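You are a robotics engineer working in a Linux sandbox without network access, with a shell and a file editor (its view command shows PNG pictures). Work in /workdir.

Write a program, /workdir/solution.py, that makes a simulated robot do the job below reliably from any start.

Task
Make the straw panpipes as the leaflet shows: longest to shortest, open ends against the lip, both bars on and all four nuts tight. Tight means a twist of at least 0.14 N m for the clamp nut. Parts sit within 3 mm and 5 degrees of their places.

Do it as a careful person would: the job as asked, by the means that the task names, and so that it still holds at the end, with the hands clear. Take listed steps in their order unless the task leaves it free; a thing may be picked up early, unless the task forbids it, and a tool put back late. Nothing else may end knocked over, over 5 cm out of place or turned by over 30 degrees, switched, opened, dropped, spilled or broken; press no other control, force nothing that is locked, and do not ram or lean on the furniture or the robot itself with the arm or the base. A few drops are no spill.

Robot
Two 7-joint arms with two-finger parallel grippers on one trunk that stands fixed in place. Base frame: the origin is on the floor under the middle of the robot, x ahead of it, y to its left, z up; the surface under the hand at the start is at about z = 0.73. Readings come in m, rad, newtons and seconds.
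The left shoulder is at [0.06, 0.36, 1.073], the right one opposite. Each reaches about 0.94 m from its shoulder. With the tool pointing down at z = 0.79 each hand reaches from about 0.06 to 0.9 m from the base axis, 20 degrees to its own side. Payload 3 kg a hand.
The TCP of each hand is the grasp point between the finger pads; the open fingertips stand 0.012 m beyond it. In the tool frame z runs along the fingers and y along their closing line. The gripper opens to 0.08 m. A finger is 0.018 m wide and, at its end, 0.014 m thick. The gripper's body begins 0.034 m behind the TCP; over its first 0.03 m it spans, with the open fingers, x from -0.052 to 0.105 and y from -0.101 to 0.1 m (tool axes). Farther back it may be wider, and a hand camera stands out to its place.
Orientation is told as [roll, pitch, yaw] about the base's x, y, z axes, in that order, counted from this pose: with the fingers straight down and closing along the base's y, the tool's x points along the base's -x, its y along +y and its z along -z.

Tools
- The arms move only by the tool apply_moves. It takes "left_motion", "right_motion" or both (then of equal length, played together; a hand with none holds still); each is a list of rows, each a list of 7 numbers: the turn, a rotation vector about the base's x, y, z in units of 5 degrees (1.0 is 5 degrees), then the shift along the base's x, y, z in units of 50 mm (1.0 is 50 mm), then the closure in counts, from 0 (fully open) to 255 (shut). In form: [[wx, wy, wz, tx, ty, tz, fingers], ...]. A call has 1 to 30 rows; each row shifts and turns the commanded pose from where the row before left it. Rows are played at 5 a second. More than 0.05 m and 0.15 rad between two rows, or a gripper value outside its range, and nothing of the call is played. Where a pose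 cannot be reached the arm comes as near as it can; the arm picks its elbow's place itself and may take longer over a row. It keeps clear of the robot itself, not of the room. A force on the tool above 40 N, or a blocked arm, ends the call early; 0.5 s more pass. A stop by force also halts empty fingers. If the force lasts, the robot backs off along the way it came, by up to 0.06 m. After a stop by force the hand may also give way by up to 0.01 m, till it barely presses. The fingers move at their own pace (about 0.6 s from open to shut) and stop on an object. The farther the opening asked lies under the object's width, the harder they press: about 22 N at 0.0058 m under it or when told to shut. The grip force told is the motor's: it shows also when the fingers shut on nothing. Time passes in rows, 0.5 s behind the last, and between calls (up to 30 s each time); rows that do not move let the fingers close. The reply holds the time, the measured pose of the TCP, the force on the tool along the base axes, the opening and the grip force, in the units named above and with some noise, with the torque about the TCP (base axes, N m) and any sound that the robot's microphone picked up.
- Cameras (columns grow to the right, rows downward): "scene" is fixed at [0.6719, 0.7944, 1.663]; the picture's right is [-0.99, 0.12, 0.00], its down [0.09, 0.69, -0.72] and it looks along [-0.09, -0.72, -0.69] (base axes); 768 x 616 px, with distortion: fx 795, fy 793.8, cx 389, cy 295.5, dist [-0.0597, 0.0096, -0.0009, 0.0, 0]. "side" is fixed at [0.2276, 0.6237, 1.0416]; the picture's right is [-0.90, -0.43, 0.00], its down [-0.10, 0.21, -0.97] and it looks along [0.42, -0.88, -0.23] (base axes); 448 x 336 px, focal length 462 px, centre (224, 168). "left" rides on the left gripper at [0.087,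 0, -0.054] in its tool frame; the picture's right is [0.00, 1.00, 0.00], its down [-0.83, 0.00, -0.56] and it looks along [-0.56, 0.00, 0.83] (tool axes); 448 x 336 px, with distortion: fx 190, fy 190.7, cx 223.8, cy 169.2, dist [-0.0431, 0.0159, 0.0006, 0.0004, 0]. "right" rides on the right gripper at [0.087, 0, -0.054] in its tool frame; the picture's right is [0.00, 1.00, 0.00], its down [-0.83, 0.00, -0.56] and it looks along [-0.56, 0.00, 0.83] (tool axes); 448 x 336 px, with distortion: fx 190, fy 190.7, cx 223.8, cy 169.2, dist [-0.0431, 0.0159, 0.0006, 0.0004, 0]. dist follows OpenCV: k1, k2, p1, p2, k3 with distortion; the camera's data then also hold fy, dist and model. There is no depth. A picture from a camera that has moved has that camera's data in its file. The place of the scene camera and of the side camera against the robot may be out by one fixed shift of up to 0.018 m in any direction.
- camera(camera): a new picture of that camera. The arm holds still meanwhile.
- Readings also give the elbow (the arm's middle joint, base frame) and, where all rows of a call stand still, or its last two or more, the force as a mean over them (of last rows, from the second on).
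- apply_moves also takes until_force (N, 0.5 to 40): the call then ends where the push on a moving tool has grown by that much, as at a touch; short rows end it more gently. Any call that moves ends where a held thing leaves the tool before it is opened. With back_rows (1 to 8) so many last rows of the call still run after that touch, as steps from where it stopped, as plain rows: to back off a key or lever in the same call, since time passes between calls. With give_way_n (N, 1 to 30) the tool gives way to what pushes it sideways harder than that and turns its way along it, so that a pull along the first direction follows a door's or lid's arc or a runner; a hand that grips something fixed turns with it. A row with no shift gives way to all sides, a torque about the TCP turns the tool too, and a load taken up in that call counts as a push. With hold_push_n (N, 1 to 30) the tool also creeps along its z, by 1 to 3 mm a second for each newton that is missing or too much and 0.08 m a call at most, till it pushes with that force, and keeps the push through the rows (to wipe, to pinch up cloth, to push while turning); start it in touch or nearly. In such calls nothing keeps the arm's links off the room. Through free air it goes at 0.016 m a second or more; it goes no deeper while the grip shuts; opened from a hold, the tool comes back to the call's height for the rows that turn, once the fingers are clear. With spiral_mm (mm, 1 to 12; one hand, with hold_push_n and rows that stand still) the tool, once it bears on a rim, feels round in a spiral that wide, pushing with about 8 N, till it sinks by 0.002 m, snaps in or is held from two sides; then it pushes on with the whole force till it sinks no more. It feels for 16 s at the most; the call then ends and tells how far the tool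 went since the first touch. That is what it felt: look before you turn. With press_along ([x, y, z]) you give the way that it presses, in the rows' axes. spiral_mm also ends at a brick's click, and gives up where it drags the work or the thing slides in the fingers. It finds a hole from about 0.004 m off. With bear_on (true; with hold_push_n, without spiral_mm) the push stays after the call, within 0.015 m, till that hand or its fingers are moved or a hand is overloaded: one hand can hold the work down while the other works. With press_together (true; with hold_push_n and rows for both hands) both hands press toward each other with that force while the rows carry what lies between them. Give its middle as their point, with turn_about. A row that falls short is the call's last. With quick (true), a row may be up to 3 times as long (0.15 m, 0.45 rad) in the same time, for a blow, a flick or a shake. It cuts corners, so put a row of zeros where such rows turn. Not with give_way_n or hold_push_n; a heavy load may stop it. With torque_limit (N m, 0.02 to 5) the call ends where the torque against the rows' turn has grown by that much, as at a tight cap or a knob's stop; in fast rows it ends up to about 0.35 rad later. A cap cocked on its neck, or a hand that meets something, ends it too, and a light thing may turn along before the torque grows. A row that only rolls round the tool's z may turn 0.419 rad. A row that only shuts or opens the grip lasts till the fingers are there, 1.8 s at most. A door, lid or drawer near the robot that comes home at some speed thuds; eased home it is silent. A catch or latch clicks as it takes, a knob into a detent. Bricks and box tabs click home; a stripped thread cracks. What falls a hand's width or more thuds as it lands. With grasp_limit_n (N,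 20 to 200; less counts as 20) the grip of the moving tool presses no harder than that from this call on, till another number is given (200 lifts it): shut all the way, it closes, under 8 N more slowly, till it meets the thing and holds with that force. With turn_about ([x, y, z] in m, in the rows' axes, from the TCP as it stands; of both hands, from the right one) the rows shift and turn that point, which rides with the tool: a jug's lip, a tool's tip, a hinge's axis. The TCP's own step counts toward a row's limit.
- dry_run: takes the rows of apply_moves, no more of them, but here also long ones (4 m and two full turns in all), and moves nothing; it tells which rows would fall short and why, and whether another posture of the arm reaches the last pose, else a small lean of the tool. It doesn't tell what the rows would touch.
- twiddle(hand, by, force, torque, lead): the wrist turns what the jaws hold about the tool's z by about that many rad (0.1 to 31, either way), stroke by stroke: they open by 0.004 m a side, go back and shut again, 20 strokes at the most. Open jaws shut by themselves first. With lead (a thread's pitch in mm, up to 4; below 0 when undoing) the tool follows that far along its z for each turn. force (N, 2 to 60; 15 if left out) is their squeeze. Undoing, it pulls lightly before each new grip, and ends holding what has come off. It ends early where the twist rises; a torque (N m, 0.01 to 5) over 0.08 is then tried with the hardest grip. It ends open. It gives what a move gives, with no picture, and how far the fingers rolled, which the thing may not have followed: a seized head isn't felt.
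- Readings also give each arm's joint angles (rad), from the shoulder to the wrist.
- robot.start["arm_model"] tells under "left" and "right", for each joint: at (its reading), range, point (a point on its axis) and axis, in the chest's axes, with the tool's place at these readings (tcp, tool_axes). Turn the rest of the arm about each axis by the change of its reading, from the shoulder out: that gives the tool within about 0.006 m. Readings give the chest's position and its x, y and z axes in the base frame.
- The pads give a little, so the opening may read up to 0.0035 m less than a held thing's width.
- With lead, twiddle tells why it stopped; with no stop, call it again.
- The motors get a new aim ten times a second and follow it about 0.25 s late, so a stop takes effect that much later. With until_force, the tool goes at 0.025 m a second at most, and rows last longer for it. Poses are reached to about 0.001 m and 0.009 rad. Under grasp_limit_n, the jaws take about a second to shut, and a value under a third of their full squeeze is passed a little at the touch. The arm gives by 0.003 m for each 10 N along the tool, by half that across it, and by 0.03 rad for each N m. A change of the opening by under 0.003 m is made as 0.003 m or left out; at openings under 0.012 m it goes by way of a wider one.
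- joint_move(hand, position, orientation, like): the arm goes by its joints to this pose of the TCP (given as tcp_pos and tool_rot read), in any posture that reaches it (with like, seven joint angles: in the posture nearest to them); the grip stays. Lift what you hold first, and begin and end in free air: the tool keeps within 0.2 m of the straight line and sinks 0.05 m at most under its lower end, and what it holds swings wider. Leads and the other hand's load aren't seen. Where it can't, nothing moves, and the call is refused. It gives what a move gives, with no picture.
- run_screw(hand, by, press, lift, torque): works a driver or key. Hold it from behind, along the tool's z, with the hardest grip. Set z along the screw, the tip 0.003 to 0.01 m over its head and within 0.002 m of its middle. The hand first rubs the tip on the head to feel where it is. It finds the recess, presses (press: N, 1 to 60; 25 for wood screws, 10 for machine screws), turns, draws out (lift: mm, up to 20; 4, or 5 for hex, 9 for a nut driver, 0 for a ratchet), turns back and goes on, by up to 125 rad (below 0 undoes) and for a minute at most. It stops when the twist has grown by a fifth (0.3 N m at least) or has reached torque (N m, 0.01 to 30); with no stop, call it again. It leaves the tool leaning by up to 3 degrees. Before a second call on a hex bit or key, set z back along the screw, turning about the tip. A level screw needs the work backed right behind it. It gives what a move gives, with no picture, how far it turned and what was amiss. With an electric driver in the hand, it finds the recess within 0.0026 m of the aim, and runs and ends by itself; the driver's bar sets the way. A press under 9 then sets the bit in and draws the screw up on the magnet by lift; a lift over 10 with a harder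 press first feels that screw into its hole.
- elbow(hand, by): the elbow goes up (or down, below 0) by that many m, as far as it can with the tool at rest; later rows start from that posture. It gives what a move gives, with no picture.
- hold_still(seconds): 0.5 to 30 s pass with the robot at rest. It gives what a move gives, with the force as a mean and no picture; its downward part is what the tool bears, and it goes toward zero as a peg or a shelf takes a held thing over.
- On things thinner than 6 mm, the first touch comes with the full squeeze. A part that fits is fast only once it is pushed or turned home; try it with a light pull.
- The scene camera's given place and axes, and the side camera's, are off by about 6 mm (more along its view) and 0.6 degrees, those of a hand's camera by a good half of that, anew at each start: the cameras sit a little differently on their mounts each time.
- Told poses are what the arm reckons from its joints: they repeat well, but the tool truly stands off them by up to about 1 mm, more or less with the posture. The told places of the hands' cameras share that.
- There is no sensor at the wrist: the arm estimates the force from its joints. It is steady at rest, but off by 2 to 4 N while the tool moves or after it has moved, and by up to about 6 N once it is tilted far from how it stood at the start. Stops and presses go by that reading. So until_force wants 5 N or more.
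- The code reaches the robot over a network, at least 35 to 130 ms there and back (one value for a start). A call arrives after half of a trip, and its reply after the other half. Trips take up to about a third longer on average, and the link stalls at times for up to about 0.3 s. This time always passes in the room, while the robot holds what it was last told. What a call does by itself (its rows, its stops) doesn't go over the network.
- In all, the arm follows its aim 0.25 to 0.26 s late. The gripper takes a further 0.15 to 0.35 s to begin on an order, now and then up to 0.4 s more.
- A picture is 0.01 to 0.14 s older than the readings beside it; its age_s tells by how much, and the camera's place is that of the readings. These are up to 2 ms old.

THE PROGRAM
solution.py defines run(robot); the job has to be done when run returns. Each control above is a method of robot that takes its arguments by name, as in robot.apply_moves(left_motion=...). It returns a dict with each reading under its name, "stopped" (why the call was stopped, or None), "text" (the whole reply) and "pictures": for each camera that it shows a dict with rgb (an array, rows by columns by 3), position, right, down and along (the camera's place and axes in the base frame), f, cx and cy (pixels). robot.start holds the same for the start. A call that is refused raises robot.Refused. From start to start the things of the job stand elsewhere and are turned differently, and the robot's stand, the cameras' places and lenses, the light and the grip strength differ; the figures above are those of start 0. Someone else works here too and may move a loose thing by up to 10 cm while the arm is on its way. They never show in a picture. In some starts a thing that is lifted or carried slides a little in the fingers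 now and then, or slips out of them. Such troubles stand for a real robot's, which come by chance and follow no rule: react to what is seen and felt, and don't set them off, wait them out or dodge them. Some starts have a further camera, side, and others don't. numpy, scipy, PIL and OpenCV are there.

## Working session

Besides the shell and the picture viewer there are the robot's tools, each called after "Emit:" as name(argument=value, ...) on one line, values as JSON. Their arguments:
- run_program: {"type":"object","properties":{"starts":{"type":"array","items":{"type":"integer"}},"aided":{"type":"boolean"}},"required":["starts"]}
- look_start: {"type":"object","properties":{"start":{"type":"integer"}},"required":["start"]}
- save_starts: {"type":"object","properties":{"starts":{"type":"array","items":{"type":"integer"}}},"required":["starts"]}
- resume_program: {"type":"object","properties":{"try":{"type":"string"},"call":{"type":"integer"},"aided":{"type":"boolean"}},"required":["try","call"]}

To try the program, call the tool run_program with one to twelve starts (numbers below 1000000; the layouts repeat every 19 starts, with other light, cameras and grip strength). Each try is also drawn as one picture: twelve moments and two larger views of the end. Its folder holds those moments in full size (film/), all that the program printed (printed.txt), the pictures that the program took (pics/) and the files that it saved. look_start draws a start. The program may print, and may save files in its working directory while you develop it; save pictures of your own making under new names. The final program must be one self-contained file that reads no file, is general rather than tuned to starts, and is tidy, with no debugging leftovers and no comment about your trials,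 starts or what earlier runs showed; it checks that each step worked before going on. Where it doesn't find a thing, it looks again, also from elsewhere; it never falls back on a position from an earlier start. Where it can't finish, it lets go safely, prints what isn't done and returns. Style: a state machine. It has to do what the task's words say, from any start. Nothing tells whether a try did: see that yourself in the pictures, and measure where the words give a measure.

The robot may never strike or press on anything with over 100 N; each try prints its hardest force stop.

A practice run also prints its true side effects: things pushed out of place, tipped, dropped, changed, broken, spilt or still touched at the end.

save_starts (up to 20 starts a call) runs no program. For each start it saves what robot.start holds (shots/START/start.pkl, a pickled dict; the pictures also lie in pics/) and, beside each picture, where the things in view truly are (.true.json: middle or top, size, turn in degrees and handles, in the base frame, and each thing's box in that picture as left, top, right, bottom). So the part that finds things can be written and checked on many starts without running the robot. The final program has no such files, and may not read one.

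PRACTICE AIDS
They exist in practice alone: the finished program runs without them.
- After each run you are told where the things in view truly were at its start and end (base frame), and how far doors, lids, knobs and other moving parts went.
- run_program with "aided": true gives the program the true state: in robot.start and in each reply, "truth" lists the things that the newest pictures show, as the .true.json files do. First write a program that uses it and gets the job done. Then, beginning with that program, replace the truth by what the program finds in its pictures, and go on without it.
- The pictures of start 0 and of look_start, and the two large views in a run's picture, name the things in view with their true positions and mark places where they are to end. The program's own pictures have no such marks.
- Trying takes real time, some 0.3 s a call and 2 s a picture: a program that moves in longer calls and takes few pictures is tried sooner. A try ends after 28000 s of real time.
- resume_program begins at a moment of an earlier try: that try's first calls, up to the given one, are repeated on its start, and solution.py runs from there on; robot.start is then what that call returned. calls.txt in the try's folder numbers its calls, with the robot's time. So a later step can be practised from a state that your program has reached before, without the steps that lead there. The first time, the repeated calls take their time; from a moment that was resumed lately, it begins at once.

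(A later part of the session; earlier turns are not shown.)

```bash
cd /workdir; ls; wc -l src/*; cat src/e_job.py
```

```text
dev
pics
runs
shots
solution.py
src
start0
  419 src/a_base.py
  348 src/b_parts.py
  203 src/d_arm.py
  779 src/e_job.py
 1749 total


# ---------------------------------------------------------------------------------------------- the job

Grasp = namedtuple("Grasp", "arm pose direct")  # direct: the same hand can take the part on to its place


class Job:
    """The state machine. Each state does one step and returns the next state, or None at the end."""

    TRIES = 8
    DRAW_IN = 0.04      # the frame is drawn so far from the leaflet, to make room for the hand
    STRAW_GRIP = 0.039  # from the open end
    ASTRIDE = 0.0085    # the opening with which the fingertips stroke a straw
    BETWEEN_RAILS = 0.0535  # and the middle of their way
    FRAME_TURN = 1.2 * DEG  # the loose frame turns along with a nut only under a twist well over TIGHT
    BAR_GRIP = 0.068    # from the first hole, which thus stays in the camera's view
    TIPPING = (-20 * DEG, 48 * DEG)  # the pitches between which the hand's body stays off the table
    # For the right arm: the place looked at on the frame, the distance, and the hand's pitch and yaw in degrees.
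    CALIBRATION_VIEWS = [(0, 0, 0.26, 20, 0), (0, 0.15, 0.2, 0, -70), (0, 0.16, 0.17, 0, -20), (0, 0.13, 0.17, 0, 90),
                         (0, 0, 0.17, 10, 140), (0, -0.17, 0.17, 0, 90), (0, -0.16, 0.17, 0, 20), (0.05, 0, 0.17, 0, 0)]

    def __init__(self, robot):
        self.arms = [Arm(robot, "right"), Arm(robot, "left")]
        self.arm = None                 # the arm at work; the other one is parked
        self.frame = self.first_place = self.home = None
        self.overviews = []
        self.tries = Counter()
        self.part = self.held = None
        self.overhang = 0.0             # how far the far end of a held straw or bar stands out from the fingers
        self.straws_laid, self.gaps = 0, []
        self.bars_on, self.bar_astray = [], False
        self.turned = [None] * 4        # how far each stud's nut has been run down
        self.tight = [False] * 4
        self.put_aside = []             # the place of a nut that has just been set down

    def run(self):
        state = self.find_frame
        try:
            while state:
                try:
                    state = state()
                except Hitch as hitch:
                    print(f"{state.__name__}: {hitch}")
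                    self.count(state.__name__ + " failed", self.part)
                    state = self.recover
        except GiveUp as reason:
            print(f"Giving up: {reason}.")
            for step in (self.recover, self.park):
                try:
                    step()
                except Hitch as hitch:
                    print(hitch)
        self.report()

    def count(self, *what):
        """Counts a try at something, and returns how many went before it."""
        self.tries[what] += 1
        if self.tries[what] > self.TRIES:
            raise GiveUp(f"too many tries ({', '.join(map(str, what))})")
        return self.tries[what] - 1

    def report(self):
        missing = [f"{11 - self.straws_laid} straws"] if self.straws_laid < 11 else []
        missing += [f"straw {number + 1} at the lip" for number, gap in enumerate(self.gaps) if abs(gap) > 0.003]
        missing += [f"the {name} bar" for name in BARS if name not in self.bars_on]
        missing += [f"the {name} nut" for name, tight in zip(STUD_NAMES, self.tight) if not tight]
        print("Not done: " + ", ".join(missing) + "." if missing else "The panpipes are finished.")

    # ------------------------------------------------------------------------------------------ moving about

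    def can(self, arm, pose, overhang=0.0):
        """Whether an arm reaches a pose with its hand, and the end of a rod in it, clear of the leaflet."""
        if self.first_place is None:
            return arm.reaches(pose)
        points = np.vstack([HAND_CORNERS @ tool_axes(*pose[3:]).T, overhang * direction(pose[4])])
        x, y, z = local(self.first_place, pose[:3] + points).T
        room = np.maximum(LEAFLET_X + (z + PLATE) * np.tan(LEAFLET_LEAN) - x, np.abs(y) - LEAFLET_HALF_WIDTH)
        return arm.reaches(pose) and room.min() > 0.008

    def travel(self, goal, opening=None):
        """Up, across and down to a pose; the way across is drawn in toward the robot till it is clear."""
        arm, goal = self.arm, self.arm.wound(goal)
        arm.rise()
        overhang = self.overhang if arm.holds_something else 0.0
        arm.opening = arm.opening if opening is None else opening
        ends = np.array([arm.pose, above(goal)])
        inward = np.c_[[0.45, 0.15 * arm.side] - ends[:, :2], np.zeros((2, 3))]
        ways = [ends + share * inward for share in (0, 0.1, 0.2, 0.4, 0.6, 0.8, 1)]
        clear = (way for way in ways if all(self.can(arm, pose, overhang) for pose in np.linspace(*way, 20)[1:-1]))
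        arm.go(*next(clear, ways[-1]), ends[1])
        if goal[2] < TRAVEL_Z:
            arm.creep(goal)

    def park(self):
        if self.arm:
            self.travel(np.array([0.42, 0.52 * self.arm.side, TABLE_Z + 0.25, 0, 0]), OPEN)
            if self.arm.is_tangled:
                self.arm.untangle()

    def use(self, arm):
        """Makes an arm the one at work, with the other one out of its way and its camera calibrated."""
        if arm is not self.arm:
            self.park()
            self.arm = arm
        if not arm.calibrated and self.frame is not None:
            self.calibrate_camera()

    def by_preference(self):
        return sorted(self.arms, key=lambda arm: arm is not self.arm)

    def nearest_arm(self, point):
        return min(self.arms, key=lambda arm: np.linalg.norm(point[:3] - arm.shoulder))

    def use_for(self, pose):
        """Goes on with the arm at work if it reaches a pose, else with the nearest one."""
        self.use(self.arm if self.arm.reaches(pose) else self.nearest_arm(pose))

    def toward_shoulder(self, rod):
        """The level direction across a straw or bar that leads to the working arm's side of it."""
        across = direction(rod[3] + np.pi / 2)
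        return across if (self.arm.shoulder - rod[:3]) @ across > 0 else -across

    def bare_table(self, x=0.0):
        """A place on the table before the rest of the bars, within reach of both hands."""
        return place(self.home, [-0.2 + x, 0.08, -PLATE])

    def pick(self, plan, opening, widths, squeeze, overhang=0.0):
        """Grips a part that has one of some widths, and lifts it. Returns the pose in which it was gripped."""
        self.use(plan.arm)
        arm, pose = plan.arm, plan.pose
        self.travel(raised(pose, 0.015), opening)
        if not arm.feel(pose) and arm.tcp[2] > pose[2] + 0.004:
            raise Hitch("something is in the way of the fingers")
        gripped = arm.now
        arm.grip(SHUT, grasp_limit_n=squeeze)
        found = arm.read("grip_width")
        if not any(width - 0.0035 < found < width + 0.0015 for width in widths):
            arm.grip(opening)
            raise Hitch(f"the fingers closed to {1000 * found:.0f} mm")
        self.overhang = overhang
        arm.rise()
        return gripped

    def put_down(self, pose, opening):
        """Lowers what the hand holds till it is at a pose or touches, and lets go of it."""
        self.travel(above(pose))
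        self.arm.feel(self.arm.wound(pose))
        self.arm.grip(opening)
        self.held, self.overviews = None, []

    # ------------------------------------------------------------------------------------------ looking

    def view_of(self, target, distance):
        """A view of a place by the arm that gets closest to it."""
        def stand(arm):
            poses = [arm.pose_to_see(target, distance, pitch * DEG, arm.heading(target) / 2) for pitch in (20, 10, 0)]
            return next((pose for pose in poses if arm.reaches(pose)), poses[-1])

        self.use(next((arm for arm in self.by_preference() if arm.reaches(stand(arm))),
                      self.nearest_arm(target)))
        self.travel(self.arm.within_reach(stand(self.arm)), OPEN)
        return self.arm.look()

    def search(self, spot, places):
        """Yields what spot(view) finds: in the overviews at hand, and then in new ones of the given places."""
        for view in reversed(self.overviews):
            yield from spot(view)
        self.overviews = self.overviews[-1:] if self.straws_laid < 11 else []
        for x, y in places + [(0.05, 0.0), (-0.17, -0.18), (-0.17, 0.18), (0.1, -0.48), (0.1, 0.48), (0.2, 0.0)]:
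            self.overviews.append(self.view_of(place(self.first_place, [x, y, 0]), 0.32))
            yield from spot(self.overviews[-1])

    def may_be_loose(self, view, points, colour):
        """At which points a colour in a view is neither the leaflet's, nor a label's, nor that of a fitted part."""
        def seen_at(height):
            rays = points - view.eye
            return local(self.frame, view.eye + rays * (self.frame[2] + height - view.eye[2]) / rays[..., 2:])

        x, y, _ = np.moveaxis(local(self.first_place, points), -1, 0)
        taken = (x > LEAFLET_X) & (np.abs(y) < LEAFLET_HALF_WIDTH + 0.2 * x - 0.04)
        taken |= (np.abs(seen_at(0)[..., :2]) < [0.014, 0.135]).all(-1)
        for number, length in enumerate(STRAW_LENGTHS[:self.straws_laid]):
            off = seen_at(STRAW_Z)[..., :2] - [LIP_X + length / 2, SLOT_Y[number]]
            taken |= (np.abs(off) < [length / 2 + 0.01, 0.012]).all(-1) & (NOTES[number] == colour)
        for stud, turned in zip(STUDS, self.turned):
            taken |= (np.linalg.norm((seen_at(NUT_Z - 0.005) - stud)[..., :2], axis=-1) < 0.022) & (turned is not None)
        return ~taken

    def track_frame(self, view):
        """Takes the frame's pose from the labels in a view, if they are where they should be."""
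        found = locate_frame(view, self.frame)
        if found:
            self.frame = found[0]
        return found is not None

    def over_frame(self, back=0.0, height=0.0):
        return np.r_[place(self.frame, [0.11 - back, 0, 0.145 + height]), 10 * DEG, self.frame[3]]

    def hover(self, seat):
        """Brings the held straw or bar near seat(), clear of the labels, and finds them afresh. Returns the view."""
        for again in (False, True):
            if again:
                self.look_at_frame()
            self.travel(above(pose_to_bring(*self.held, seat())) + np.r_[0.012 * direction(self.frame[3]), 0, 0])
            view = self.arm.look()
            if self.track_frame(view):
                break
        return view

    def look_at_frame(self):
        """Takes a view of the whole frame and finds it there, searching farther off if it has moved."""
        arm = self.arm
        for back, height in ((0, 0), (0.06, 0.1)):
            pose = self.over_frame(back, height)
            if arm.holds_something and self.part in BARS:
                pose[4] += 90 * DEG
            self.travel(arm.within_reach(pose), None if arm.holds_something else OPEN)
            view = arm.look()
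            for reach, turn in ((0.025, 8 * DEG), (0.15, 30 * DEG)):
                pose, count = match_labels(view, self.frame, reach, turn)
                found = locate_frame(view, pose, loose=True) if count > 3.5 else None
                if found:
                    self.frame = found[0]
                    if height == 0:
                        return view
                    break
        raise Hitch("the frame is not where it was")

    def calibrate_camera(self):
        """Finds how the working arm's camera sits on its mount, from the letters as seen from several sides."""
        arm, sightings, woods = self.arm, [], []
        mirror = -arm.side
        for x, y, distance, pitch, yaw in self.CALIBRATION_VIEWS:
            target = place(self.frame, [x, mirror * y, 0])
            pose = arm.within_reach(arm.pose_to_see(target, distance, pitch * DEG, self.frame[3] + mirror * yaw * DEG))
            if not self.can(arm, pose):
                continue
            self.travel(pose, OPEN)
            view = arm.look()
            found = locate_frame(view, self.frame, 0.02)
            if found:
                sightings.append((view, *found[1:]))
                corners = place(self.frame, grid(span(0.004, 0.001), [-0.148, -0.143, 0.143, 0.148]))
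                woods += list(view.at(view.hsv, corners[view.sees(corners)])[:, 1]) if view.sees(corners).any() else []
        if len(sightings) < 3:
            raise Hitch(f"the {arm.name} camera sees too few letters")
        correction, frame, scatter = calibrate(sightings, self.frame)
        if scatter > 0.8:
            raise Hitch(f"the views of the {arm.name} camera do not agree")
        arm.correction, arm.calibrated, self.frame = correction, True, frame
        arm.wood = float(np.clip(np.median(woods), 0.5, 0.68)) if woods else arm.wood

    # ------------------------------------------------------------------------------------------ states: the frame

    def find_frame(self):
        for arm in self.arms[::-1]:
            self.use(arm)
        for x, y in ((0.65, -0.2), (0.65, 0.15), (0.5, -0.45), (0.45, 0.0)):
            guess = np.array([x, y, TABLE_Z + PLATE, 0.0])
            pose, count = match_labels(self.view_of(guess[:3], 0.33), guess, 0.25, 40 * DEG)
            if count > 5:
                self.frame = self.first_place = pose
                self.use(self.nearest_arm(pose))
                self.first_place = self.frame.copy()
                self.home = np.r_[place(self.frame, [-self.DRAW_IN, 0, 0]), self.frame[3]]
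                return self.inspect
        raise GiveUp("the frame is nowhere to be seen")

    def inspect(self):
        """Looks at the frame and chooses the first step that is not done."""
        if self.arm.is_tangled:
            self.park()
        self.use_for(self.over_frame())
        view = self.look_at_frame()
        if not self.bars_on and not self.bar_astray:
            self.straws_laid = next((n for n in range(11) if not straw_is_laid(view, self.frame, n)), 11)
        if not self.bar_astray:
            self.gaps = [gap_to_lip(view, self.frame, number) for number in range(self.straws_laid)]
            for self.part, gap in enumerate(self.gaps):
                tries = self.tries["seat", self.part, bool(self.bars_on)]
                if abs(gap) > 0.0012 + 0.0003 * tries and tries < 6:
                    return self.seat_straw
        if self.straws_laid < 11:
            self.part = self.straws_laid
            too_far = self.part == 0 and local(self.home, self.frame[:3])[0] > 0.008
            return self.draw_frame_in if too_far and self.tries["draw in",] < 3 else self.fetch_straw
        for name in BARS:
            if name not in self.bars_on:
                self.part = name
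                if not bar_is_on(view, self.frame, name):
                    return self.fetch_bar
                self.bars_on.append(name)
< truncated lines 307-514 >
... and returns the pose of the hand that lets go of it."""
        yaw = self.home[3] + 90 * DEG
        goal = np.r_[self.bare_table() - 0.2 * direction(yaw) + (height + 0.001) * UP, yaw, 0.0]
        pose = pose_to_bring(*self.held, goal)
        pose[3] = np.clip(pose[3], -15 * DEG, 25 * DEG)
        pose[2] = max(pose[2], TABLE_Z + 0.002 + tip_drop(pose[3]))
        self.put_down(pose, 0.026)
        self.bar_astray = False
        return self.arm.wound(pose)

    def set_bar_aside(self):
        """Lays the bar on the bare table, so that the straws can be checked before it is taken afresh."""
        self.put_bar_on_table(BAR_HEIGHT)
        return self.inspect

    def roll_bar_over(self):
        """Stands a bar that is on its side on the bare table, and drags its top edge over with one fingertip."""
        pose = self.put_bar_on_table(BAR_WIDTH)
        across = np.r_[direction(pose[4] - np.pi / 2), 0, 0]
        pose[2] = TABLE_Z + BAR_WIDTH + tip_drop(pose[3])
        edge = pose - (self.arm.read("grip_width") / 2 - BAR_HEIGHT / 2 + 0.003) * across
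        self.arm.go(raised(pose, 0.003), raised(edge, 0.003), step=0.005)
        self.arm.push(raised(edge, -0.0015), raised(edge, -0.0015) + 0.006 * across,
                      raised(edge, -0.004) + 0.012 * across, step=0.001)
        return self.inspect

    def check_held_bar(self, view):
        """Takes the bar's place in the fingers from a new view, and returns the bar's pose."""
        now = self.arm.now
        bar = measure_held_bar(view, carried(*self.held, now)) if self.arm.holds_something else None
        if bar is None:
            raise Hitch("the bar is not in the fingers as it was")
        bar[3] = now[4] + np.clip(wrap(bar[3] - now[4]) / 2, -0.003, 0.003)  # the pads keep it in line with the hand
        self.held = (bar, now)
        return bar

    def lay_bar(self):
        """Brings the holes over the studs and lowers the bar; lets go only once it is seen to be down on both."""
        arm, name = self.arm, self.part
        for swing in np.array([0, -0.3, 0.3, 0, -0.55, 0.55]) * DEG:
            self.check_held_bar(self.hover(lambda: seat_of_bar(self.frame, name)))
            seat = seat_of_bar(self.frame, name)
            release = raised(pose_to_bring(*self.held, seat + [0, 0, 0, swing, 0]), 0.001)
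            if abs(release[3]) > 15 * DEG:
                break
            release[2] = max(release[2], seat[2] - BAR_HEIGHT + 0.0015 + tip_drop(release[3]))
            arm.home_in(raised(release, 0.026))
            arm.feel(release)
            bar = self.check_held_bar(arm.look())
            if (point_on(bar, np.array([0.0, hole_distance(name)]))[:, 2] < seat[2] + 0.012).all():
                arm.grip(0.025)
                self.held = None
                return self.inspect
        return self.set_bar_aside

    # ------------------------------------------------------------------------------------------ states: nuts

    @staticmethod
    def nut_grip(nut, pitch, yaw):
        """The pose that has a nut between the pads, with the fingertips just over what it lies on."""
        tilt = nut_tilt(nut)
        under = min(0.005 if 5 * DEG < tilt < 55 * DEG else 0.007, nut_drop(tilt) - 0.002, nut[2] - TABLE_Z - 0.002)
        return np.r_[nut[:3] - (tip_drop(pitch) - under) / np.cos(pitch) * tool_axes(pitch, yaw)[:, 2], pitch, yaw]

    def nut_on_stud(self, stud):
        """The pose of a nut that has just caught a stud's thread."""
        return np.r_[place(self.frame, STUDS[stud] + NUT_Z * UP), 0, 0]

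    def grip_over_stud(self, arm, stud, pitch):
        """The pose, from the side of the arm's shoulder, in which a hand can set a nut on a stud; or None."""
        nut = self.nut_on_stud(stud)
        poses = [self.nut_grip(nut, pitch, arm.heading(nut) + swing * DEG) for swing in (0, 15, -15, 30, -30)]
        return next((pose for pose in poses if self.can(arm, pose)), None)

    def grips_of_nut(self, nut, yaws, pitches):
        """Yields each arm and pose, the likeliest first, that can take a nut."""
        for yaw in yaws:
            for pitch in np.array(pitches) * DEG:
                for arm in self.by_preference():
                    pose = arm.wound(self.nut_grip(nut, pitch, yaw))
                    if self.can(arm, pose):
                        yield arm, pose

    def plan_nut(self, nut, stud, attempt):
        """The hand and pose to take a nut with; None if it is out of reach."""
        tilt = nut_tilt(nut)
        if tilt < 30 * DEG:  # the fingers close along the racks' rails, unless that has failed before
            first = (0, 45, -45, 90)[attempt % 4]
            yaws = self.first_place[3] + np.array(sorted(range(-60, 61, 15), key=lambda yaw: abs(yaw - first))) * DEG
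            plans = [Grasp(arm, pose, tilt < 5 * DEG and self.grip_over_stud(arm, stud, pose[3]) is not None)
                     for arm, pose in self.grips_of_nut(nut, yaws, (0, -5, -10, -15))]
            if plans:
                return max(plans, key=lambda plan: plan.direct)

        def slant_left(plan):
            upright = upright_pitch(nut, plan.pose)
            return max(abs(upright - np.clip(upright, *self.TIPPING)), 25 * DEG)

        yaws = np.arange(4) * np.pi / 2 + (bearing(nut_axis(nut)) if np.sin(tilt) > 0.4 else self.home[3] + attempt)
        plans = [Grasp(arm, pose, False)
                 for arm, pose in self.grips_of_nut(nut, yaws, (0, -10, 10, -20, 20, 25, 30, 35, 40))]
        return min(plans, key=slant_left, default=None)

    def fetch_nut(self):
        stud = self.part
        attempt, side = self.count("nut", stud), np.sign(STUDS[stud, 1])

        def spot(view):
            points = [point for point in spot_nuts(view, self.may_be_loose)
                      if abs(local(self.first_place, point)[1]) < 0.52]
            return sorted(points, key=lambda point: point[0])

        candidates, self.put_aside, self.overviews = self.put_aside, [], []
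        for rough in chain(candidates, self.search(spot, [(0.14, 0.29 * side), (0.14, -0.29 * side)])):
            views = self.close_views(rough)
            nut = measure_nut(views, rough)
            if nut is None or not self.may_be_loose(views[0], nut[:3], "red"):
                continue
            for other in range(4):
                if self.has_caught(nut, other):
                    self.turned[other] = self.turned_at_most(nut, other)
                    return self.inspect
            plan = self.plan_nut(nut, stud, attempt)
            if plan:
                break
        else:
            raise Hitch("no loose nut is within reach")
        gripped = self.pick(plan, 0.034, [2 * NUT_RADIUS + 0.001, NUT_STAND + KNOB / 2, KNOB], 200)
        self.held = ((nut[:3] - gripped[:3]) @ tool_axes(*plan.pose[3:]) * [1, 0, 1], upright_pitch(nut, plan.pose))
        return self.start_nut if plan.direct and self.arm.read("grip_width") > 0.018 else self.set_nut_aside

    def close_views(self, point):
        """Two views of a place, from as near as the hand gets."""
        views = []
        self.use(next((arm for arm in self.by_preference() if np.linalg.norm((point - arm.shoulder)[:2]) < 0.8),
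                      self.nearest_arm(point)))
        arm = self.arm
        for swing in (35, -35):
            poses = [arm.pose_to_see(point, distance, pitch * DEG, arm.heading(point) + swing * DEG)
                     for distance, pitch in ((0.14, 0), (0.17, -10), (0.21, -10), (0.26, -10))]
            self.travel(next((pose for pose in poses if self.can(arm, pose)), arm.within_reach(poses[-1])), OPEN)
            views.append(arm.look())
        return views

    def has_caught(self, nut, stud):
        off = nut - self.nut_on_stud(stud)
        return np.linalg.norm(off[:2]) < 0.005 and -0.011 < off[2] < 0.002

    def turned_at_most(self, nut, stud):
        """How far a nut on a stud may have been run down, to judge by its height."""
        return np.clip((self.nut_on_stud(stud)[2] - nut[2] + 0.0005) / THREAD_PITCH * 2 * np.pi, 0, FREE_TURN)

    def set_nut_aside(self):
        """Sets the nut on the bare table, tipped toward upright as far as the table lets the hand lean."""
        offset, upright = self.held
        spot = self.bare_table(-0.01)
        spot[1] = 0.05 * self.arm.side * (self.count("nut aside", self.part) % 3)
        pitch, yaw = np.clip(upright, *self.TIPPING), self.home[3] - self.arm.side * 90 * DEG
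        axes = tool_axes(pitch, yaw)
        pose = np.r_[spot + (nut_drop(pitch - upright) + 0.0015) * UP - axes @ offset, pitch, yaw]
        lowest = min((HAND_CORNERS @ axes.T)[:, 2].min() - 0.003, -tip_drop(pitch) - 0.0015)
        pose[2] = max(pose[2], TABLE_Z - lowest)
        self.put_down(pose, 0.034)
        self.put_aside = [spot + NUT_STAND * UP]
        return self.fetch_nut

    def start_nut(self):
        """Sets the nut over its stud, feeling round for the hole if it stays on top."""
        arm, stud, offset = self.arm, self.part, self.held[0]
        pitch = arm.pose[3]
        view = self.look_at_frame()
        if not arm.holds_something:
            raise Hitch("the nut is not in the fingers")
        shift, pose = measure_held_nut(view, offset, pitch), self.grip_over_stud(arm, stud, pitch)
        if pose is None or shift is None:
            return self.set_nut_aside
        pose[:3] = self.nut_on_stud(stud)[:3] - tool_axes(*pose[3:]) @ (offset + shift) - 0.0007 * UP
        self.travel(raised(pose, 0.009))
        for hop in ((0, 0), (1, 0), (-1, 0), (0, 1), (0, -1), (1, 1), (-1, 1), (1, -1), (-1, -1), (2, 0), (-2, 0)):
            down = arm.wound(pose) + np.r_[spin(pose[4]) @ [*hop, 0] * 0.0016, 0, 0]
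            arm.go(raised(arm.pose, max(down[2] + 0.009 - arm.pose[2], 0)), raised(down, 0.009), step=0.005)
            arm.push(down, step=0.002)
            if arm.tcp[2] < down[2] + 0.0025:
                self.held, self.turned[stud] = None, 0.0
                arm.grip(0.03)
                return self.run_nut_down
        return self.set_nut_aside

    def lose_track_of_nut(self, stud, why):
        """Has the next search for a nut begin at its stud."""
        self.turned[stud], self.put_aside = None, [self.nut_on_stud(stud)[:3]]
        raise Hitch(why)

    def see_nut_on_stud(self, stud):
        """Measures the nut between the open fingers from two sides."""
        arm, views = self.arm, []
        for swing in (-35, 35):
            arm.go(np.r_[arm.pose[:4], arm.heading(arm.pose) + swing * DEG], step=0.005)
            views.append(arm.look())
        guess = raised(self.nut_on_stud(stud), -THREAD_PITCH * self.turned[stud] / (2 * np.pi))
        nut, share = fit_outline(views, nut_outline, guess, [0.002, 0.002, 0.002, 0.1, 0.1], (6, 3, 1.5))
        if share < 0.5 or nut_tilt(nut) > 6 * DEG or not self.has_caught(nut, stud):
            self.lose_track_of_nut(stud, "the nut has not caught the thread")
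        return nut

    def go_round_nut(self, stud):
        """Brings the open fingers round a nut on its stud. Returns the first and the last yaw of a stroke."""
        middle = self.nut_on_stud(stud)[:3]
        middle[2] = self.frame[2] + BAR_Z + 0.005
        for pitch in np.array([0, 0, -8, -12, -16]) * DEG:
            for arm in self.by_preference():
                centre = np.r_[middle + tip_drop(pitch) * UP, pitch, 0.0]
                for mean, half in ((arm.middle_yaw(middle), 2.5), (arm.heading(middle), 0.75)):
                    if all(self.can(arm, centre + [0, 0, 0, 0, yaw]) for yaw in mean + span(half, half / 8)):
                        if arm is not self.arm or np.linalg.norm(arm.tcp - centre[:3]) > 0.01:
                            self.use(arm)
                            self.look_at_frame()
                            centre[:2] = self.nut_on_stud(stud)[:2]
                            self.travel(above(centre) + [0, 0, 0, 0, arm.heading(middle)], 0.03)
                        arm.creep(np.r_[centre[:4], arm.pose[4]])
                        centre[:2] = self.see_nut_on_stud(stud)[:2]
                        return centre, mean + half, mean - half
        raise GiveUp(f"the {STUD_NAMES[stud]} stud is out of reach")

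    def run_nut_down(self):
        """Turns the nut in long strokes till it is a little short of the bar."""
        stud = self.part
        self.count("run down", stud)
        centre, first, last = self.go_round_nut(stud)
        arm = self.arm
        arm.opening = 0.028
        arm.go(np.r_[centre[:4], arm.pose[4]], step=0.005)
        while self.turned[stud] < FREE_TURN - 0.1:
            stroke = min(first - last, FREE_TURN - self.turned[stud])
            arm.turn(first - arm.pose[4])
            self.grip_nut()
            self.turned[stud] += stroke
            arm.turn(-stroke)
            arm.grip(0.028)
        nut = self.see_nut_on_stud(stud)
        if nut[2] > self.nut_on_stud(stud)[2] - 0.0035:
            self.lose_track_of_nut(stud, "the nut has not gone down its stud")
        arm.go(np.r_[nut[:2], centre[2:4], arm.pose[4]], step=0.005)
        return self.tighten_nut

    def grip_nut(self):
        self.arm.grip(SHUT, grasp_limit_n=200)
        if not 0.018 < self.arm.read("grip_width") < 0.0235:
            raise Hitch("the nut is not between the fingers")

    def tighten_nut(self):
        """Twists the nut in small steps, bearing down on it, till the frame turns along or the twist is ample."""
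        arm, stud = self.arm, self.part
        heading, rest = arm.heading(arm.pose), arm.pose.copy()
        arm.go(np.r_[rest[:4], heading + 0.75], step=0.005)
        idle = np.median([arm.twist(-0.1) for _ in range(7)])
        firm_strokes = 0
        for _ in range(8):
            arm.go(np.r_[rest[:4], heading + 0.75], step=0.005)
            self.grip_nut()
            arm.push(raised(arm.pose, -0.0025), step=0.002)
            before, turned, twists = frame_yaw(arm.look(), self.frame), 0.0, [0.0, 0.0]
            while arm.pose[4] > heading - 0.7 and turned < self.FRAME_TURN and min(twists[-2:]) < 2 * TIGHT:
                twists.append(arm.twist(-0.05 if max(twists[-5:]) > 0.09 else -0.11) - idle)
                turned = before - frame_yaw(arm.look(), self.frame)
            arm.grip(0.028)
            stud_place = place(self.frame, STUDS[stud])
            self.frame = np.r_[stud_place - spin(self.frame[3] - turned) @ STUDS[stud], self.frame[3] - turned]
            firm_strokes += np.convolve(twists, np.ones(4) / 4).max() > 1.4 * TIGHT  # a weak grip slips round the knob
            if min(twists[-2:]) >= 2 * TIGHT or firm_strokes > 1 or (turned >= self.FRAME_TURN and max(twists) > TIGHT):
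                print(f"The {STUD_NAMES[stud]} nut is tight: {max(twists):.2f} N m.")
                self.tight[stud] = True
            if self.tight[stud] or turned >= self.FRAME_TURN:
                return self.inspect
        raise Hitch("the nut does not come tight")


def run(robot):
    Job(robot).run()
```

```bash
cd /workdir; cat src/d_arm.py; cat dev/build.py; cat dev/chk.py
```

```text
# ---------------------------------------------------------------------------------------------- an arm
# A pose of the hand is five numbers: the TCP, the pitch and the yaw. The yaw counts on past a half turn.

def raised(pose, height):
    return pose + np.r_[0, 0, height, 0, 0]


def above(pose):
    return raised(pose, max(TRAVEL_Z - pose[2], 0))


def carried(rod, before, after):
    """Where a straw or bar is once the hand that holds it has gone from one pose to another."""
    turn = tool_axes(*after[3:]) @ tool_axes(*before[3:]).T
    axis = turn @ direction(*rod[3:])
    return np.r_[after[:3] + turn @ (rod[:3] - before[:3]), bearing(axis), np.arcsin(axis[2])]


def pose_to_bring(rod, pose, goal):
    """The pose of the hand that brings a straw or bar, held as rod at pose, to a goal."""
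    turned = pose + np.r_[0, 0, 0, rod[4] - goal[4], wrap(goal[3] - rod[3])]
    return turned + np.r_[goal[:3] - carried(rod, pose, turned)[:3], 0, 0]


def upright_pitch(nut, pose):
    """The pitch at which a nut that is gripped in a pose comes nearest to standing on its collar."""
    axis = nut_axis(nut)
    if abs(axis @ direction(pose[4] + np.pi / 2)) > 0.6:  # gripped by its faces, it cannot be tipped
        return pose[3] + np.pi
    return pose[3] - np.arctan2(axis @ direction(pose[4]), axis[2])


class Arm:
    """One arm: what it was last told, what it last read, and its camera."""

    PLAY = np.array([0.003, 0.003, 0.003, 0.0, 0.012])

    def __init__(self, robot, name):
        self.robot, self.name, self.reply = robot, name, robot.start
        self.side = 1 if name == "left" else -1
        self.shoulder = np.add(robot.start["chest position"], robot.start["arm_model"][name]["point"][0])
        self.opening, self.pose = OPEN, np.zeros(5)
        self.correction, self.wood, self.calibrated = np.zeros(6), 0.6, False
        self._aim_where_it_is()

    def read(self, key):
        return np.array(self.reply[f"{self.name}_{key}"])

    @property
    def tcp(self):
        return self.read("tcp_pos")

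    @property
    def now(self):
        """The pose as it is measured."""
        _, pitch, yaw = self.read("tool_rot")
        return np.r_[self.tcp, pitch, self.pose[4] + wrap(yaw - self.pose[4])]

    @property
    def holds_something(self):
        return self.opening == SHUT and self.read("grip_width") > 0.005

    @property
    def is_tangled(self):
        """Whether the shoulder has swung round to its far side, where it soon meets its limit."""
        return abs(self.read("joint angles")[0]) > 1.6

    def untangle(self):
        """Goes back to a posture like the first one; the hand must be in free air."""
        try:
            self.reply = self.robot.joint_move(hand=self.name, position=self.tcp.tolist(),
                                               orientation=self.read("tool_rot").tolist(),
                                               like=list(self.robot.start[f"{self.name}_joint angles"]))
        except self.robot.Refused as refusal:
            print(f"The {self.name} arm keeps its posture: {refusal}")
        self._aim_where_it_is()

    def _aim_where_it_is(self):
        roll, pitch, yaw = self.read("tool_rot")
        self.axes = Rotation.from_euler("xyz", [roll, pitch, yaw]).as_matrix() @ TOOL_DOWN
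        self.pose = np.r_[self.tcp, pitch, 0.0]
        self.pose[4] = self.middle_yaw(self.tcp) + wrap(yaw - self.middle_yaw(self.tcp))

    def _trim(self):
        """Sees to it that the next move makes up for most of what the hand has landed off its goal."""
        miss = np.clip(self.now - self.pose, -self.PLAY, self.PLAY)
        self.pose = self.pose + 0.7 * miss
        self.axes = spin(0.7 * miss[4]) @ self.axes

    def heading(self, point):
        return bearing(point[:3] - self.shoulder)

    def middle_yaw(self, point):
        """The yaw that has the last joint in the middle of its range."""
        return self.heading(point) - self.side * 45 * DEG

    def wound(self, pose):
        """The same pose, with that count of its yaw which suits the last joint."""
        return np.r_[pose[:4], self.middle_yaw(pose) + wrap(pose[4] - self.middle_yaw(pose))]

    def reaches(self, pose):
        fingers = tool_axes(*pose[3:])[:, 2]
        flange = pose[:3] - WRIST_BACK * fingers - self.shoulder
        wrist = flange - WRIST_ASIDE * unit(flange - fingers * (flange @ fingers))
        return np.linalg.norm(wrist) < ARM_LENGTH and abs(wrap(pose[4] - self.middle_yaw(pose))) < 150 * DEG

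    def within_reach(self, pose):
        """The pose, drawn toward the shoulder as far as need be."""
        pose = self.wound(pose)
        for _ in range(60):
            if self.reaches(pose):
                break
            pose[:3] -= 0.01 * direction(self.heading(pose))
        return pose

    def follow(self, waypoints, step=0.045, settle=1, **options):
        """Goes through poses on straight lines. Tells whether it got through without a stop."""
        poses, start = [], self.pose
        for goal in waypoints:
            change = goal - start
            only_rolls = not change[:4].any() and start[3] == 0
            count = max(np.linalg.norm(change[:3]) / step, np.linalg.norm(change[3:]) / (0.4 if only_rolls else 0.135))
            poses += list(start + np.outer(np.linspace(0, 1, int(np.ceil(count)) + 1)[1:], change))
            start = goal
        poses += [start] * (settle if poses else 1)
        closure = 255 * (1 - self.opening / OPEN)
        for first in range(0, len(poses), 30):
            rows = []
            for pose in poses[first:first + 30]:
                axes = tool_axes(*pose[3:])
                turn = Rotation.from_matrix(axes @ self.axes.T).as_rotvec()
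                rows.append(np.r_[turn / (5 * DEG), (pose[:3] - self.pose[:3]) / 0.05, closure].round(6).tolist())
                self.pose, self.axes = pose.copy(), axes
            try:
                self.reply = self.robot.apply_moves(**{f"{self.name}_motion": rows}, **options)
            except self.robot.Refused as refusal:
                self._aim_where_it_is()
                raise Hitch(f"a move of the {self.name} hand was refused: {refusal}") from None
            if self.reply["stopped"]:
                self._aim_where_it_is()
                return False
        return True

    def push(self, *waypoints, **options):
        """A move in touch with something: the hand need not get to the end, but must not be stopped."""
        if not self.follow(waypoints, **options):
            raise Hitch(f"the {self.name} hand was stopped: {self.reply['stopped']}")

    def go(self, *waypoints, **options):
        """A move through free air."""
        for _ in range(3):
            self.push(*waypoints, **options)
            if np.linalg.norm(self.tcp - self.pose[:3]) < 0.004:
                return self._trim()
            self._aim_where_it_is()
            waypoints = waypoints[-1:]
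        raise Hitch(f"the {self.name} hand does not get to {np.round(waypoints[-1][:3], 3)}")

    def feel(self, goal):
        """A slow move among things, which ends at a touch. Tells whether it got to the goal."""
        arrived = self.follow([goal], step=0.005, until_force=9)
        if arrived:
            self._trim()
        return arrived

    def creep(self, goal):
        if not self.feel(goal):
            raise Hitch(f"something is in the way of the {self.name} hand")

    def home_in(self, goal):
        """Creeps to a pose over and over, till the hand is there as nearly as its joints allow."""
        for _ in range(5):
            self.creep(goal)
            if (np.abs(self.now - goal)[[0, 1, 4]] < [0.0005, 0.0005, 0.002]).all():
                break

    def rise(self):
        """Goes straight up, out of the way of all that lies on the table."""
        if self.pose[2] < TRAVEL_Z - 0.005:
            self.push(raised(self.pose, TRAVEL_Z - self.pose[2]), step=0.015, settle=0)

    def turn(self, angle):
        """Turns the hand about the vertical through its TCP."""
        self.push(self.pose + [0, 0, 0, 0, angle], settle=0)

    def grip(self, opening, **options):
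        self.opening = opening
        self.push(**options)

    def twist(self, angle):
        """Turns the hand a little, and gives the torque about the vertical on it afterwards."""
        self.turn(angle)
        return self.read("torque")[2]

    def look(self):
        picture = self.robot.camera(camera=self.name)["pictures"][self.name]
        return View(picture, self.tcp, float(self.read("grip_width")), self.correction, self.wood)

    def pose_to_see(self, target, distance, pitch, yaw):
        axes = tool_axes(pitch, yaw)
        return self.wound(np.r_[target - axes @ (distance * CAMERA_AXES[:, 2] + CAMERA_PLACE), pitch, yaw])
"""build.py final | build.py [stop=state[:part]] [resume=RUN:CALL] [log=a,b]"""
import sys,glob
src=''.join(open(f).read() for f in sorted(glob.glob('/workdir/src/*.py')))
if sys.argv[1:]!=['final']:
    o=dict(a.split('=') for a in sys.argv[1:]); stop={}
    for s in filter(None,o.get('stop','').split(',')):
        n,_,p=s.partition(':'); stop[n]=None if not p else (int(p) if p.isdigit() else p)
    res=None
    if 'resume' in o:
        res=[]
        for x in o['resume'].split(','):
            r,c=x.split(':'); d=glob.glob(f'/workdir/runs/{r}*')[0]
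            t=[float(l.split()[1]) for l in open(d+'/calls.txt') if l.split()[0]==c][0]
            res.append((d+'/snaps.pkl',int(c),t))
        print(res)
    log=o.get('log','calibrate,measure_straw,measure_held_straw,measure_bar,measure_held_bar,measure_nut').split(',')
    src+=f'\n\nSTOP_AT={stop!r}\nRESUME={res!r}\nLOG={[l for l in log if l]!r}\n'+open('/workdir/dev/hooks.py').read()
compile(src,'solution.py','exec'); open('/workdir/solution.py','w').write(src); print(len(src.split('\n')),'lines')
"""chk.py RUN: straw gaps (mm) from the truth of aided runs"""
exec(open('/workdir/dev/off.py').read())
import re
def gaps(tr,yaw):
    f=[t for t in tr if 'frame' in t['name']][0]; out=[None]*11
    pose=np.r_[f['centre'],yaw]
    for t in tr:
        if 'straw' in t['name']:
            n=int(np.argmin(np.abs(np.array(STRAW_LENGTHS)-t['size'][2]))); p=local(pose,t['centre'])
            if abs(p[1]-SLOT_Y[n])<0.006 and abs(p[0])<0.1: out[n]=round(1000*(p[0]+0.0909-STRAW_LENGTHS[n]/2-LIP_X),1)
    return out
if __name__=='__main__' and len(sys.argv)>1:
  for d in sorted(glob.glob(f'/workdir/runs/{sys.argv[1]}*')):
    V=pickle.load(open(d+'/views.pkl','rb')); r=[v for v in V if v[8]=='inspect'][-1]
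    M=pickle.load(open(d+'/moves.pkl','rb')); tr=[m for m in M if m[8]][-1][8]
    S=pickle.load(open(d+'/snaps.pkl','rb')); fr=pickle.loads(S[max(S)])[1]['frame']
    print(d.split('/')[-1].ljust(13),' '.join('  -- ' if g is None else '%5.1f'%g for g in gaps(tr,fr[3])),[t['centre'][2] for t in tr if 'clamp' in t['name']])
```

```bash
cd /workdir; sed -n 300,520p src/e_job.py
```

```text
                return self.fetch_nut
            if not self.tight[stud]:
                return self.run_nut_down
        return self.finish

    def frame_has_strayed(self):
        """Whether the frame is well off its working place, or is getting far from where it stood at first."""
        middles = np.array([place(pose, STUDS.mean(0))[:2] for pose in (self.frame, self.home, self.first_place)])
        from_home, from_first = np.linalg.norm(middles[1:] - middles[0], axis=1)
        return from_home > 0.015 or from_first > self.DRAW_IN + 0.006 or abs(wrap(self.frame[3] - self.home[3])) > 6 * DEG

    def recover(self):
        """After a hitch: puts what the hand still holds on the bare table and gets the hand clear."""
        arm = self.arm
        if arm.holds_something and self.held is not None:
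            self.put_down(np.r_[self.bare_table() + 0.017 * UP, 0, self.home[3] + 70 * DEG], 0.035)
        elif arm.opening == SHUT:
            arm.grip(float(arm.read("grip_width")) + 0.006)
        self.held, self.overviews = None, []
        arm.rise()
        return self.find_frame if self.home is None else self.inspect

    def draw_frame_in(self):
        """Hooks the open fingers behind the front rail and draws the frame away from the leaflet."""
        self.count("draw in")
        hook = np.r_[place(self.frame, [0.05, 0.012, 0.0145]), 0, self.frame[3]]
        way = np.r_[(local(self.home, self.frame[:3])[0] + 0.0035) * direction(self.frame[3]), 0, 0]
        self.use_for(hook)
        self.travel(hook, OPEN)
        hook = self.arm.wound(hook)
        self.arm.push(hook - way, step=0.004, until_force=15)
        self.arm.push(hook - 0.92 * way, settle=0)
        self.frame[:3] -= 0.92 * way[:3]
        return self.inspect

    def square_frame(self):
        """Takes the frame by its front bar and slides it back to its working place."""
        self.count("square")
        handle = STUDS[list(BARS["white"])].mean(0) + (BAR_Z + 0.005) * UP
        here, there = (np.r_[place(pose, handle), 0, pose[3] + 90 * DEG] for pose in (self.frame, self.home))
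        there[2] = here[2]
        self.use(self.nearest_arm(here))
        self.travel(here, 0.026)
        self.arm.grip(SHUT, grasp_limit_n=200)
        self.arm.push(*np.linspace(self.arm.wound(here), self.arm.wound(there), 9)[1:], step=0.005, until_force=15)
        self.arm.grip(0.026)
        self.frame = np.r_[self.home[:2], self.frame[2], self.home[3]]
        return self.inspect

    def finish(self):
        self.park()
        return None

    # ------------------------------------------------------------------------------------------ states: straws

    def straw_release(self, number):
        """Where a straw is let go: just over its notches and a little short of the lip."""
        return seat_of_straw(self.frame, number) + np.r_[0.005 * direction(self.frame[3]) + 0.0115 * UP, 0, 0]

    def plan_straw(self, straw, number, grip):
        """The hand and pose to take a straw with; it leans no more than its reach calls for."""
        plans = []
        for lean in np.array([0, -5, -10, -15]) * DEG:
            pitch = np.clip(lean - straw[4], -15 * DEG, 25 * DEG)
            pose = np.r_[point_on(straw, grip) + (tip_drop(pitch + straw[4]) - 0.004) * UP, pitch, straw[3]]
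            release = pose_to_bring(straw, pose, self.straw_release(number))
            for arm in self.by_preference():
                if self.can(arm, pose):
                    plans.append(Grasp(arm, arm.wound(pose), self.can(arm, release) and abs(release[3]) < 17 * DEG))
        return max(plans, key=lambda plan: plan.direct, default=None)

    def fetch_straw(self):
        number = self.part
        grip = min(self.STRAW_GRIP + 0.014 * (self.count("straw", number) // 2), STRAW_LENGTHS[number] - 0.02)

        def spot(view):
            rough = spot_straw(view, number, self.may_be_loose)
            return [] if rough is None else [rough]

        for rough in self.search(spot, [(0.02, -0.3), (0.02, 0.31)]):
            straw, plan = self.close_look_at_straw(rough, number, grip)
            if plan:
                break
        else:
            raise Hitch(f"the {NOTES[number]} straw is nowhere within reach")
        self.pick(plan, 0.026, [2 * STRAW_RADIUS], 20, STRAW_LENGTHS[number] - grip)
        self.held = (straw, plan.pose)
        return self.lay_straw if plan.direct else self.set_straw_aside

    def close_look_at_straw(self, rough, number, grip):
        """Measures a straw from beside and from over it; gives its pose and how to take it."""
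        plan = self.plan_straw(rough, number, grip)
        if plan is None:
            return None, None
        self.use(plan.arm)
        shift = 0.075 * self.toward_shoulder(rough) + 0.16 * UP
        self.travel(self.arm.within_reach(plan.pose + np.r_[shift, 0, 0]), OPEN)
        beside = self.arm.look()
        rough = spot_straw(beside, number, self.may_be_loose)
        plan = None if rough is None else self.plan_straw(rough, number, grip)
        if plan is None:
            return None, None
        self.use(plan.arm)
        self.travel(raised(plan.pose, 0.066), 0.05)
        straw = measure_straw([beside, self.arm.look()], rough, number)
        return straw, None if straw is None else self.plan_straw(straw, number, grip)

    def set_straw_aside(self):
        """Lays the straw level on the bare table, where either hand can take it afresh."""
        goal = np.r_[self.bare_table(-0.085) + (STRAW_RADIUS + 0.001) * UP, self.home[3] - 55 * DEG, 0.0]
        pose = pose_to_bring(*self.held, goal)
        pose[3] = np.clip(pose[3], -15 * DEG, 25 * DEG)
        pose[2] = max(pose[2], TABLE_Z + 0.002 + tip_drop(pose[3]))
        self.put_down(pose, 0.02)
        return self.fetch_straw

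    def lay_straw(self):
        arm, number = self.arm, self.part
        view = self.hover(lambda: self.straw_release(number))
        now = arm.now
        expected = carried(*self.held, now)
        straw = measure_held_straw(view, expected, number) if arm.holds_something else None
        if straw is None:
            raise Hitch("the straw is not in the fingers as it was")
        straw[3] = expected[3]
        straw[4] = straw[4] if abs(straw[4]) > 2 * DEG else 0.0
        release = pose_to_bring(straw, now, self.straw_release(number))
        release[2] = max(release[2], self.frame[2] + STRAW_Z + STRAW_RADIUS + 0.0015 + tip_drop(release[3]))
        self.held = (straw, now)
        if abs(release[3]) > 19 * DEG or not self.can(arm, release):
            return self.set_straw_aside
        arm.go(above(release), settle=0)
        arm.creep(release)
        arm.grip(0.017)
        self.held, self.gaps = None, self.gaps[:number] + [0.006]
        return self.seat_straw

    def seat_straw(self):
        """Sets the fingertips astride the straw's top and strokes it up to the lip, or back off the lip's top."""
        number, gap = self.part, self.gaps[self.part]
        deeper = 0.0005 * min(self.count("seat", number, bool(self.bars_on)), 3)
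        stroke = np.clip(gap + np.copysign(0.003, gap), -0.01, 0.01)
        height = STRAW_Z + np.sqrt(STRAW_RADIUS ** 2 - (self.ASTRIDE / 2) ** 2)
        top = place(self.frame, [self.BETWEEN_RAILS + stroke / 2, SLOT_Y[number], height])
        touches = [np.r_[top + tip_drop(pitch) * UP, pitch, self.frame[3]] for pitch in -5 * DEG * np.arange(4)]
        self.use_for(touches[-1])
        arm = self.arm
        touch = arm.wound(next((pose for pose in touches if arm.reaches(pose)), touches[-1]))
        if np.linalg.norm(arm.tcp - touch[:3]) > 0.02:
            self.travel(raised(touch, 0.008), self.ASTRIDE)
        else:
            arm.creep(raised(touch, 0.008))
            arm.grip(self.ASTRIDE)
        pressed = raised(touch, -0.002 - deeper)
        arm.push(pressed, pressed, pressed - np.r_[stroke * direction(self.frame[3]), 0, 0], step=0.002)
        return self.inspect

    # ------------------------------------------------------------------------------------------ states: bars

    def plan_bar(self, bar):
        pose = np.r_[point_on(bar, self.BAR_GRIP) + 0.004 * UP, np.clip(-bar[4], -12 * DEG, 12 * DEG), bar[3]]
        release = pose_to_bring(bar, pose, seat_of_bar(self.frame, self.part))
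        plans = [Grasp(arm, arm.wound(pose), self.can(arm, release)) for arm in self.by_preference()
                 if self.can(arm, pose)]
        return max(plans, key=lambda plan: plan.direct, default=None)

    def fetch_bar(self):
        name = self.part
        self.count("bar", name)
        self.overviews = []

        def spot(view):
            rough = spot_bar(view, name, lambda points: local(self.first_place, points)[..., 0] < LEAFLET_X)
            if rough is None:
                return []
            return [rough, np.r_[point_on(rough, hole_distance(name)), rough[3] - np.pi, 0.0]]

        for rough in self.search(spot, [(-0.1, 0.0)]):
            plan = self.plan_bar(rough)
            if plan is None:
                continue
            self.use(plan.arm)
            views = []
            for aside, height in ((0.06, 0.09), (0.0, 0.065)):
                shift = aside * self.toward_shoulder(rough) - 0.025 * direction(rough[3]) + height * UP
                self.travel(self.arm.within_reach(plan.pose + np.r_[shift, 0, 0]), OPEN)
                views.append(self.arm.look())
            bar = measure_bar(views, rough)
            plan = None if bar is None else self.plan_bar(bar)
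            if plan:
                break
        else:
            raise Hitch(f"the {name} bar is nowhere within reach")
        self.pick(plan, 0.029, [BAR_WIDTH, BAR_HEIGHT], 200, hole_distance(name) + BAR_END - self.BAR_GRIP)
        self.held, self.bar_astray = (bar, plan.pose), True
        on_frame = local(self.frame, point_on(bar, np.array([0.0, hole_distance(name)])))[:, 0].max() > 0.01
        if self.arm.read("grip_width") < BAR_WIDTH - 0.0035:
            return self.roll_bar_over
        return self.lay_bar if plan.direct and (self.bars_on or not on_frame) else self.set_bar_aside

    def put_bar_on_table(self, height):
        """Lays the held bar on the bare table, and returns the pose of the hand that lets go of it."""
        yaw = self.home[3] + 90 * DEG
        goal = np.r_[self.bare_table() - 0.2 * direction(yaw) + (height + 0.001) * UP, yaw, 0.0]
        pose = pose_to_bring(*self.held, goal)
        pose[3] = np.clip(pose[3], -15 * DEG, 25 * DEG)
        pose[2] = max(pose[2], TABLE_Z + 0.002 + tip_drop(pose[3]))
        self.put_down(pose, 0.026)
        self.bar_astray = False
        return self.arm.wound(pose)

    def set_bar_aside(self):
        """Lays the bar on the bare table, so that the straws can be checked before it is taken afresh."""
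        self.put_bar_on_table(BAR_HEIGHT)
        return self.inspect

    def roll_bar_over(self):
        """Stands a bar that is on its side on the bare table, and drags its top edge over with one fingertip."""
        pose = self.put_bar_on_table(BAR_WIDTH)
        across = np.r_[direction(pose[4] - np.pi / 2), 0, 0]
        pose[2] = TABLE_Z + BAR_WIDTH + tip_drop(pose[3])
```

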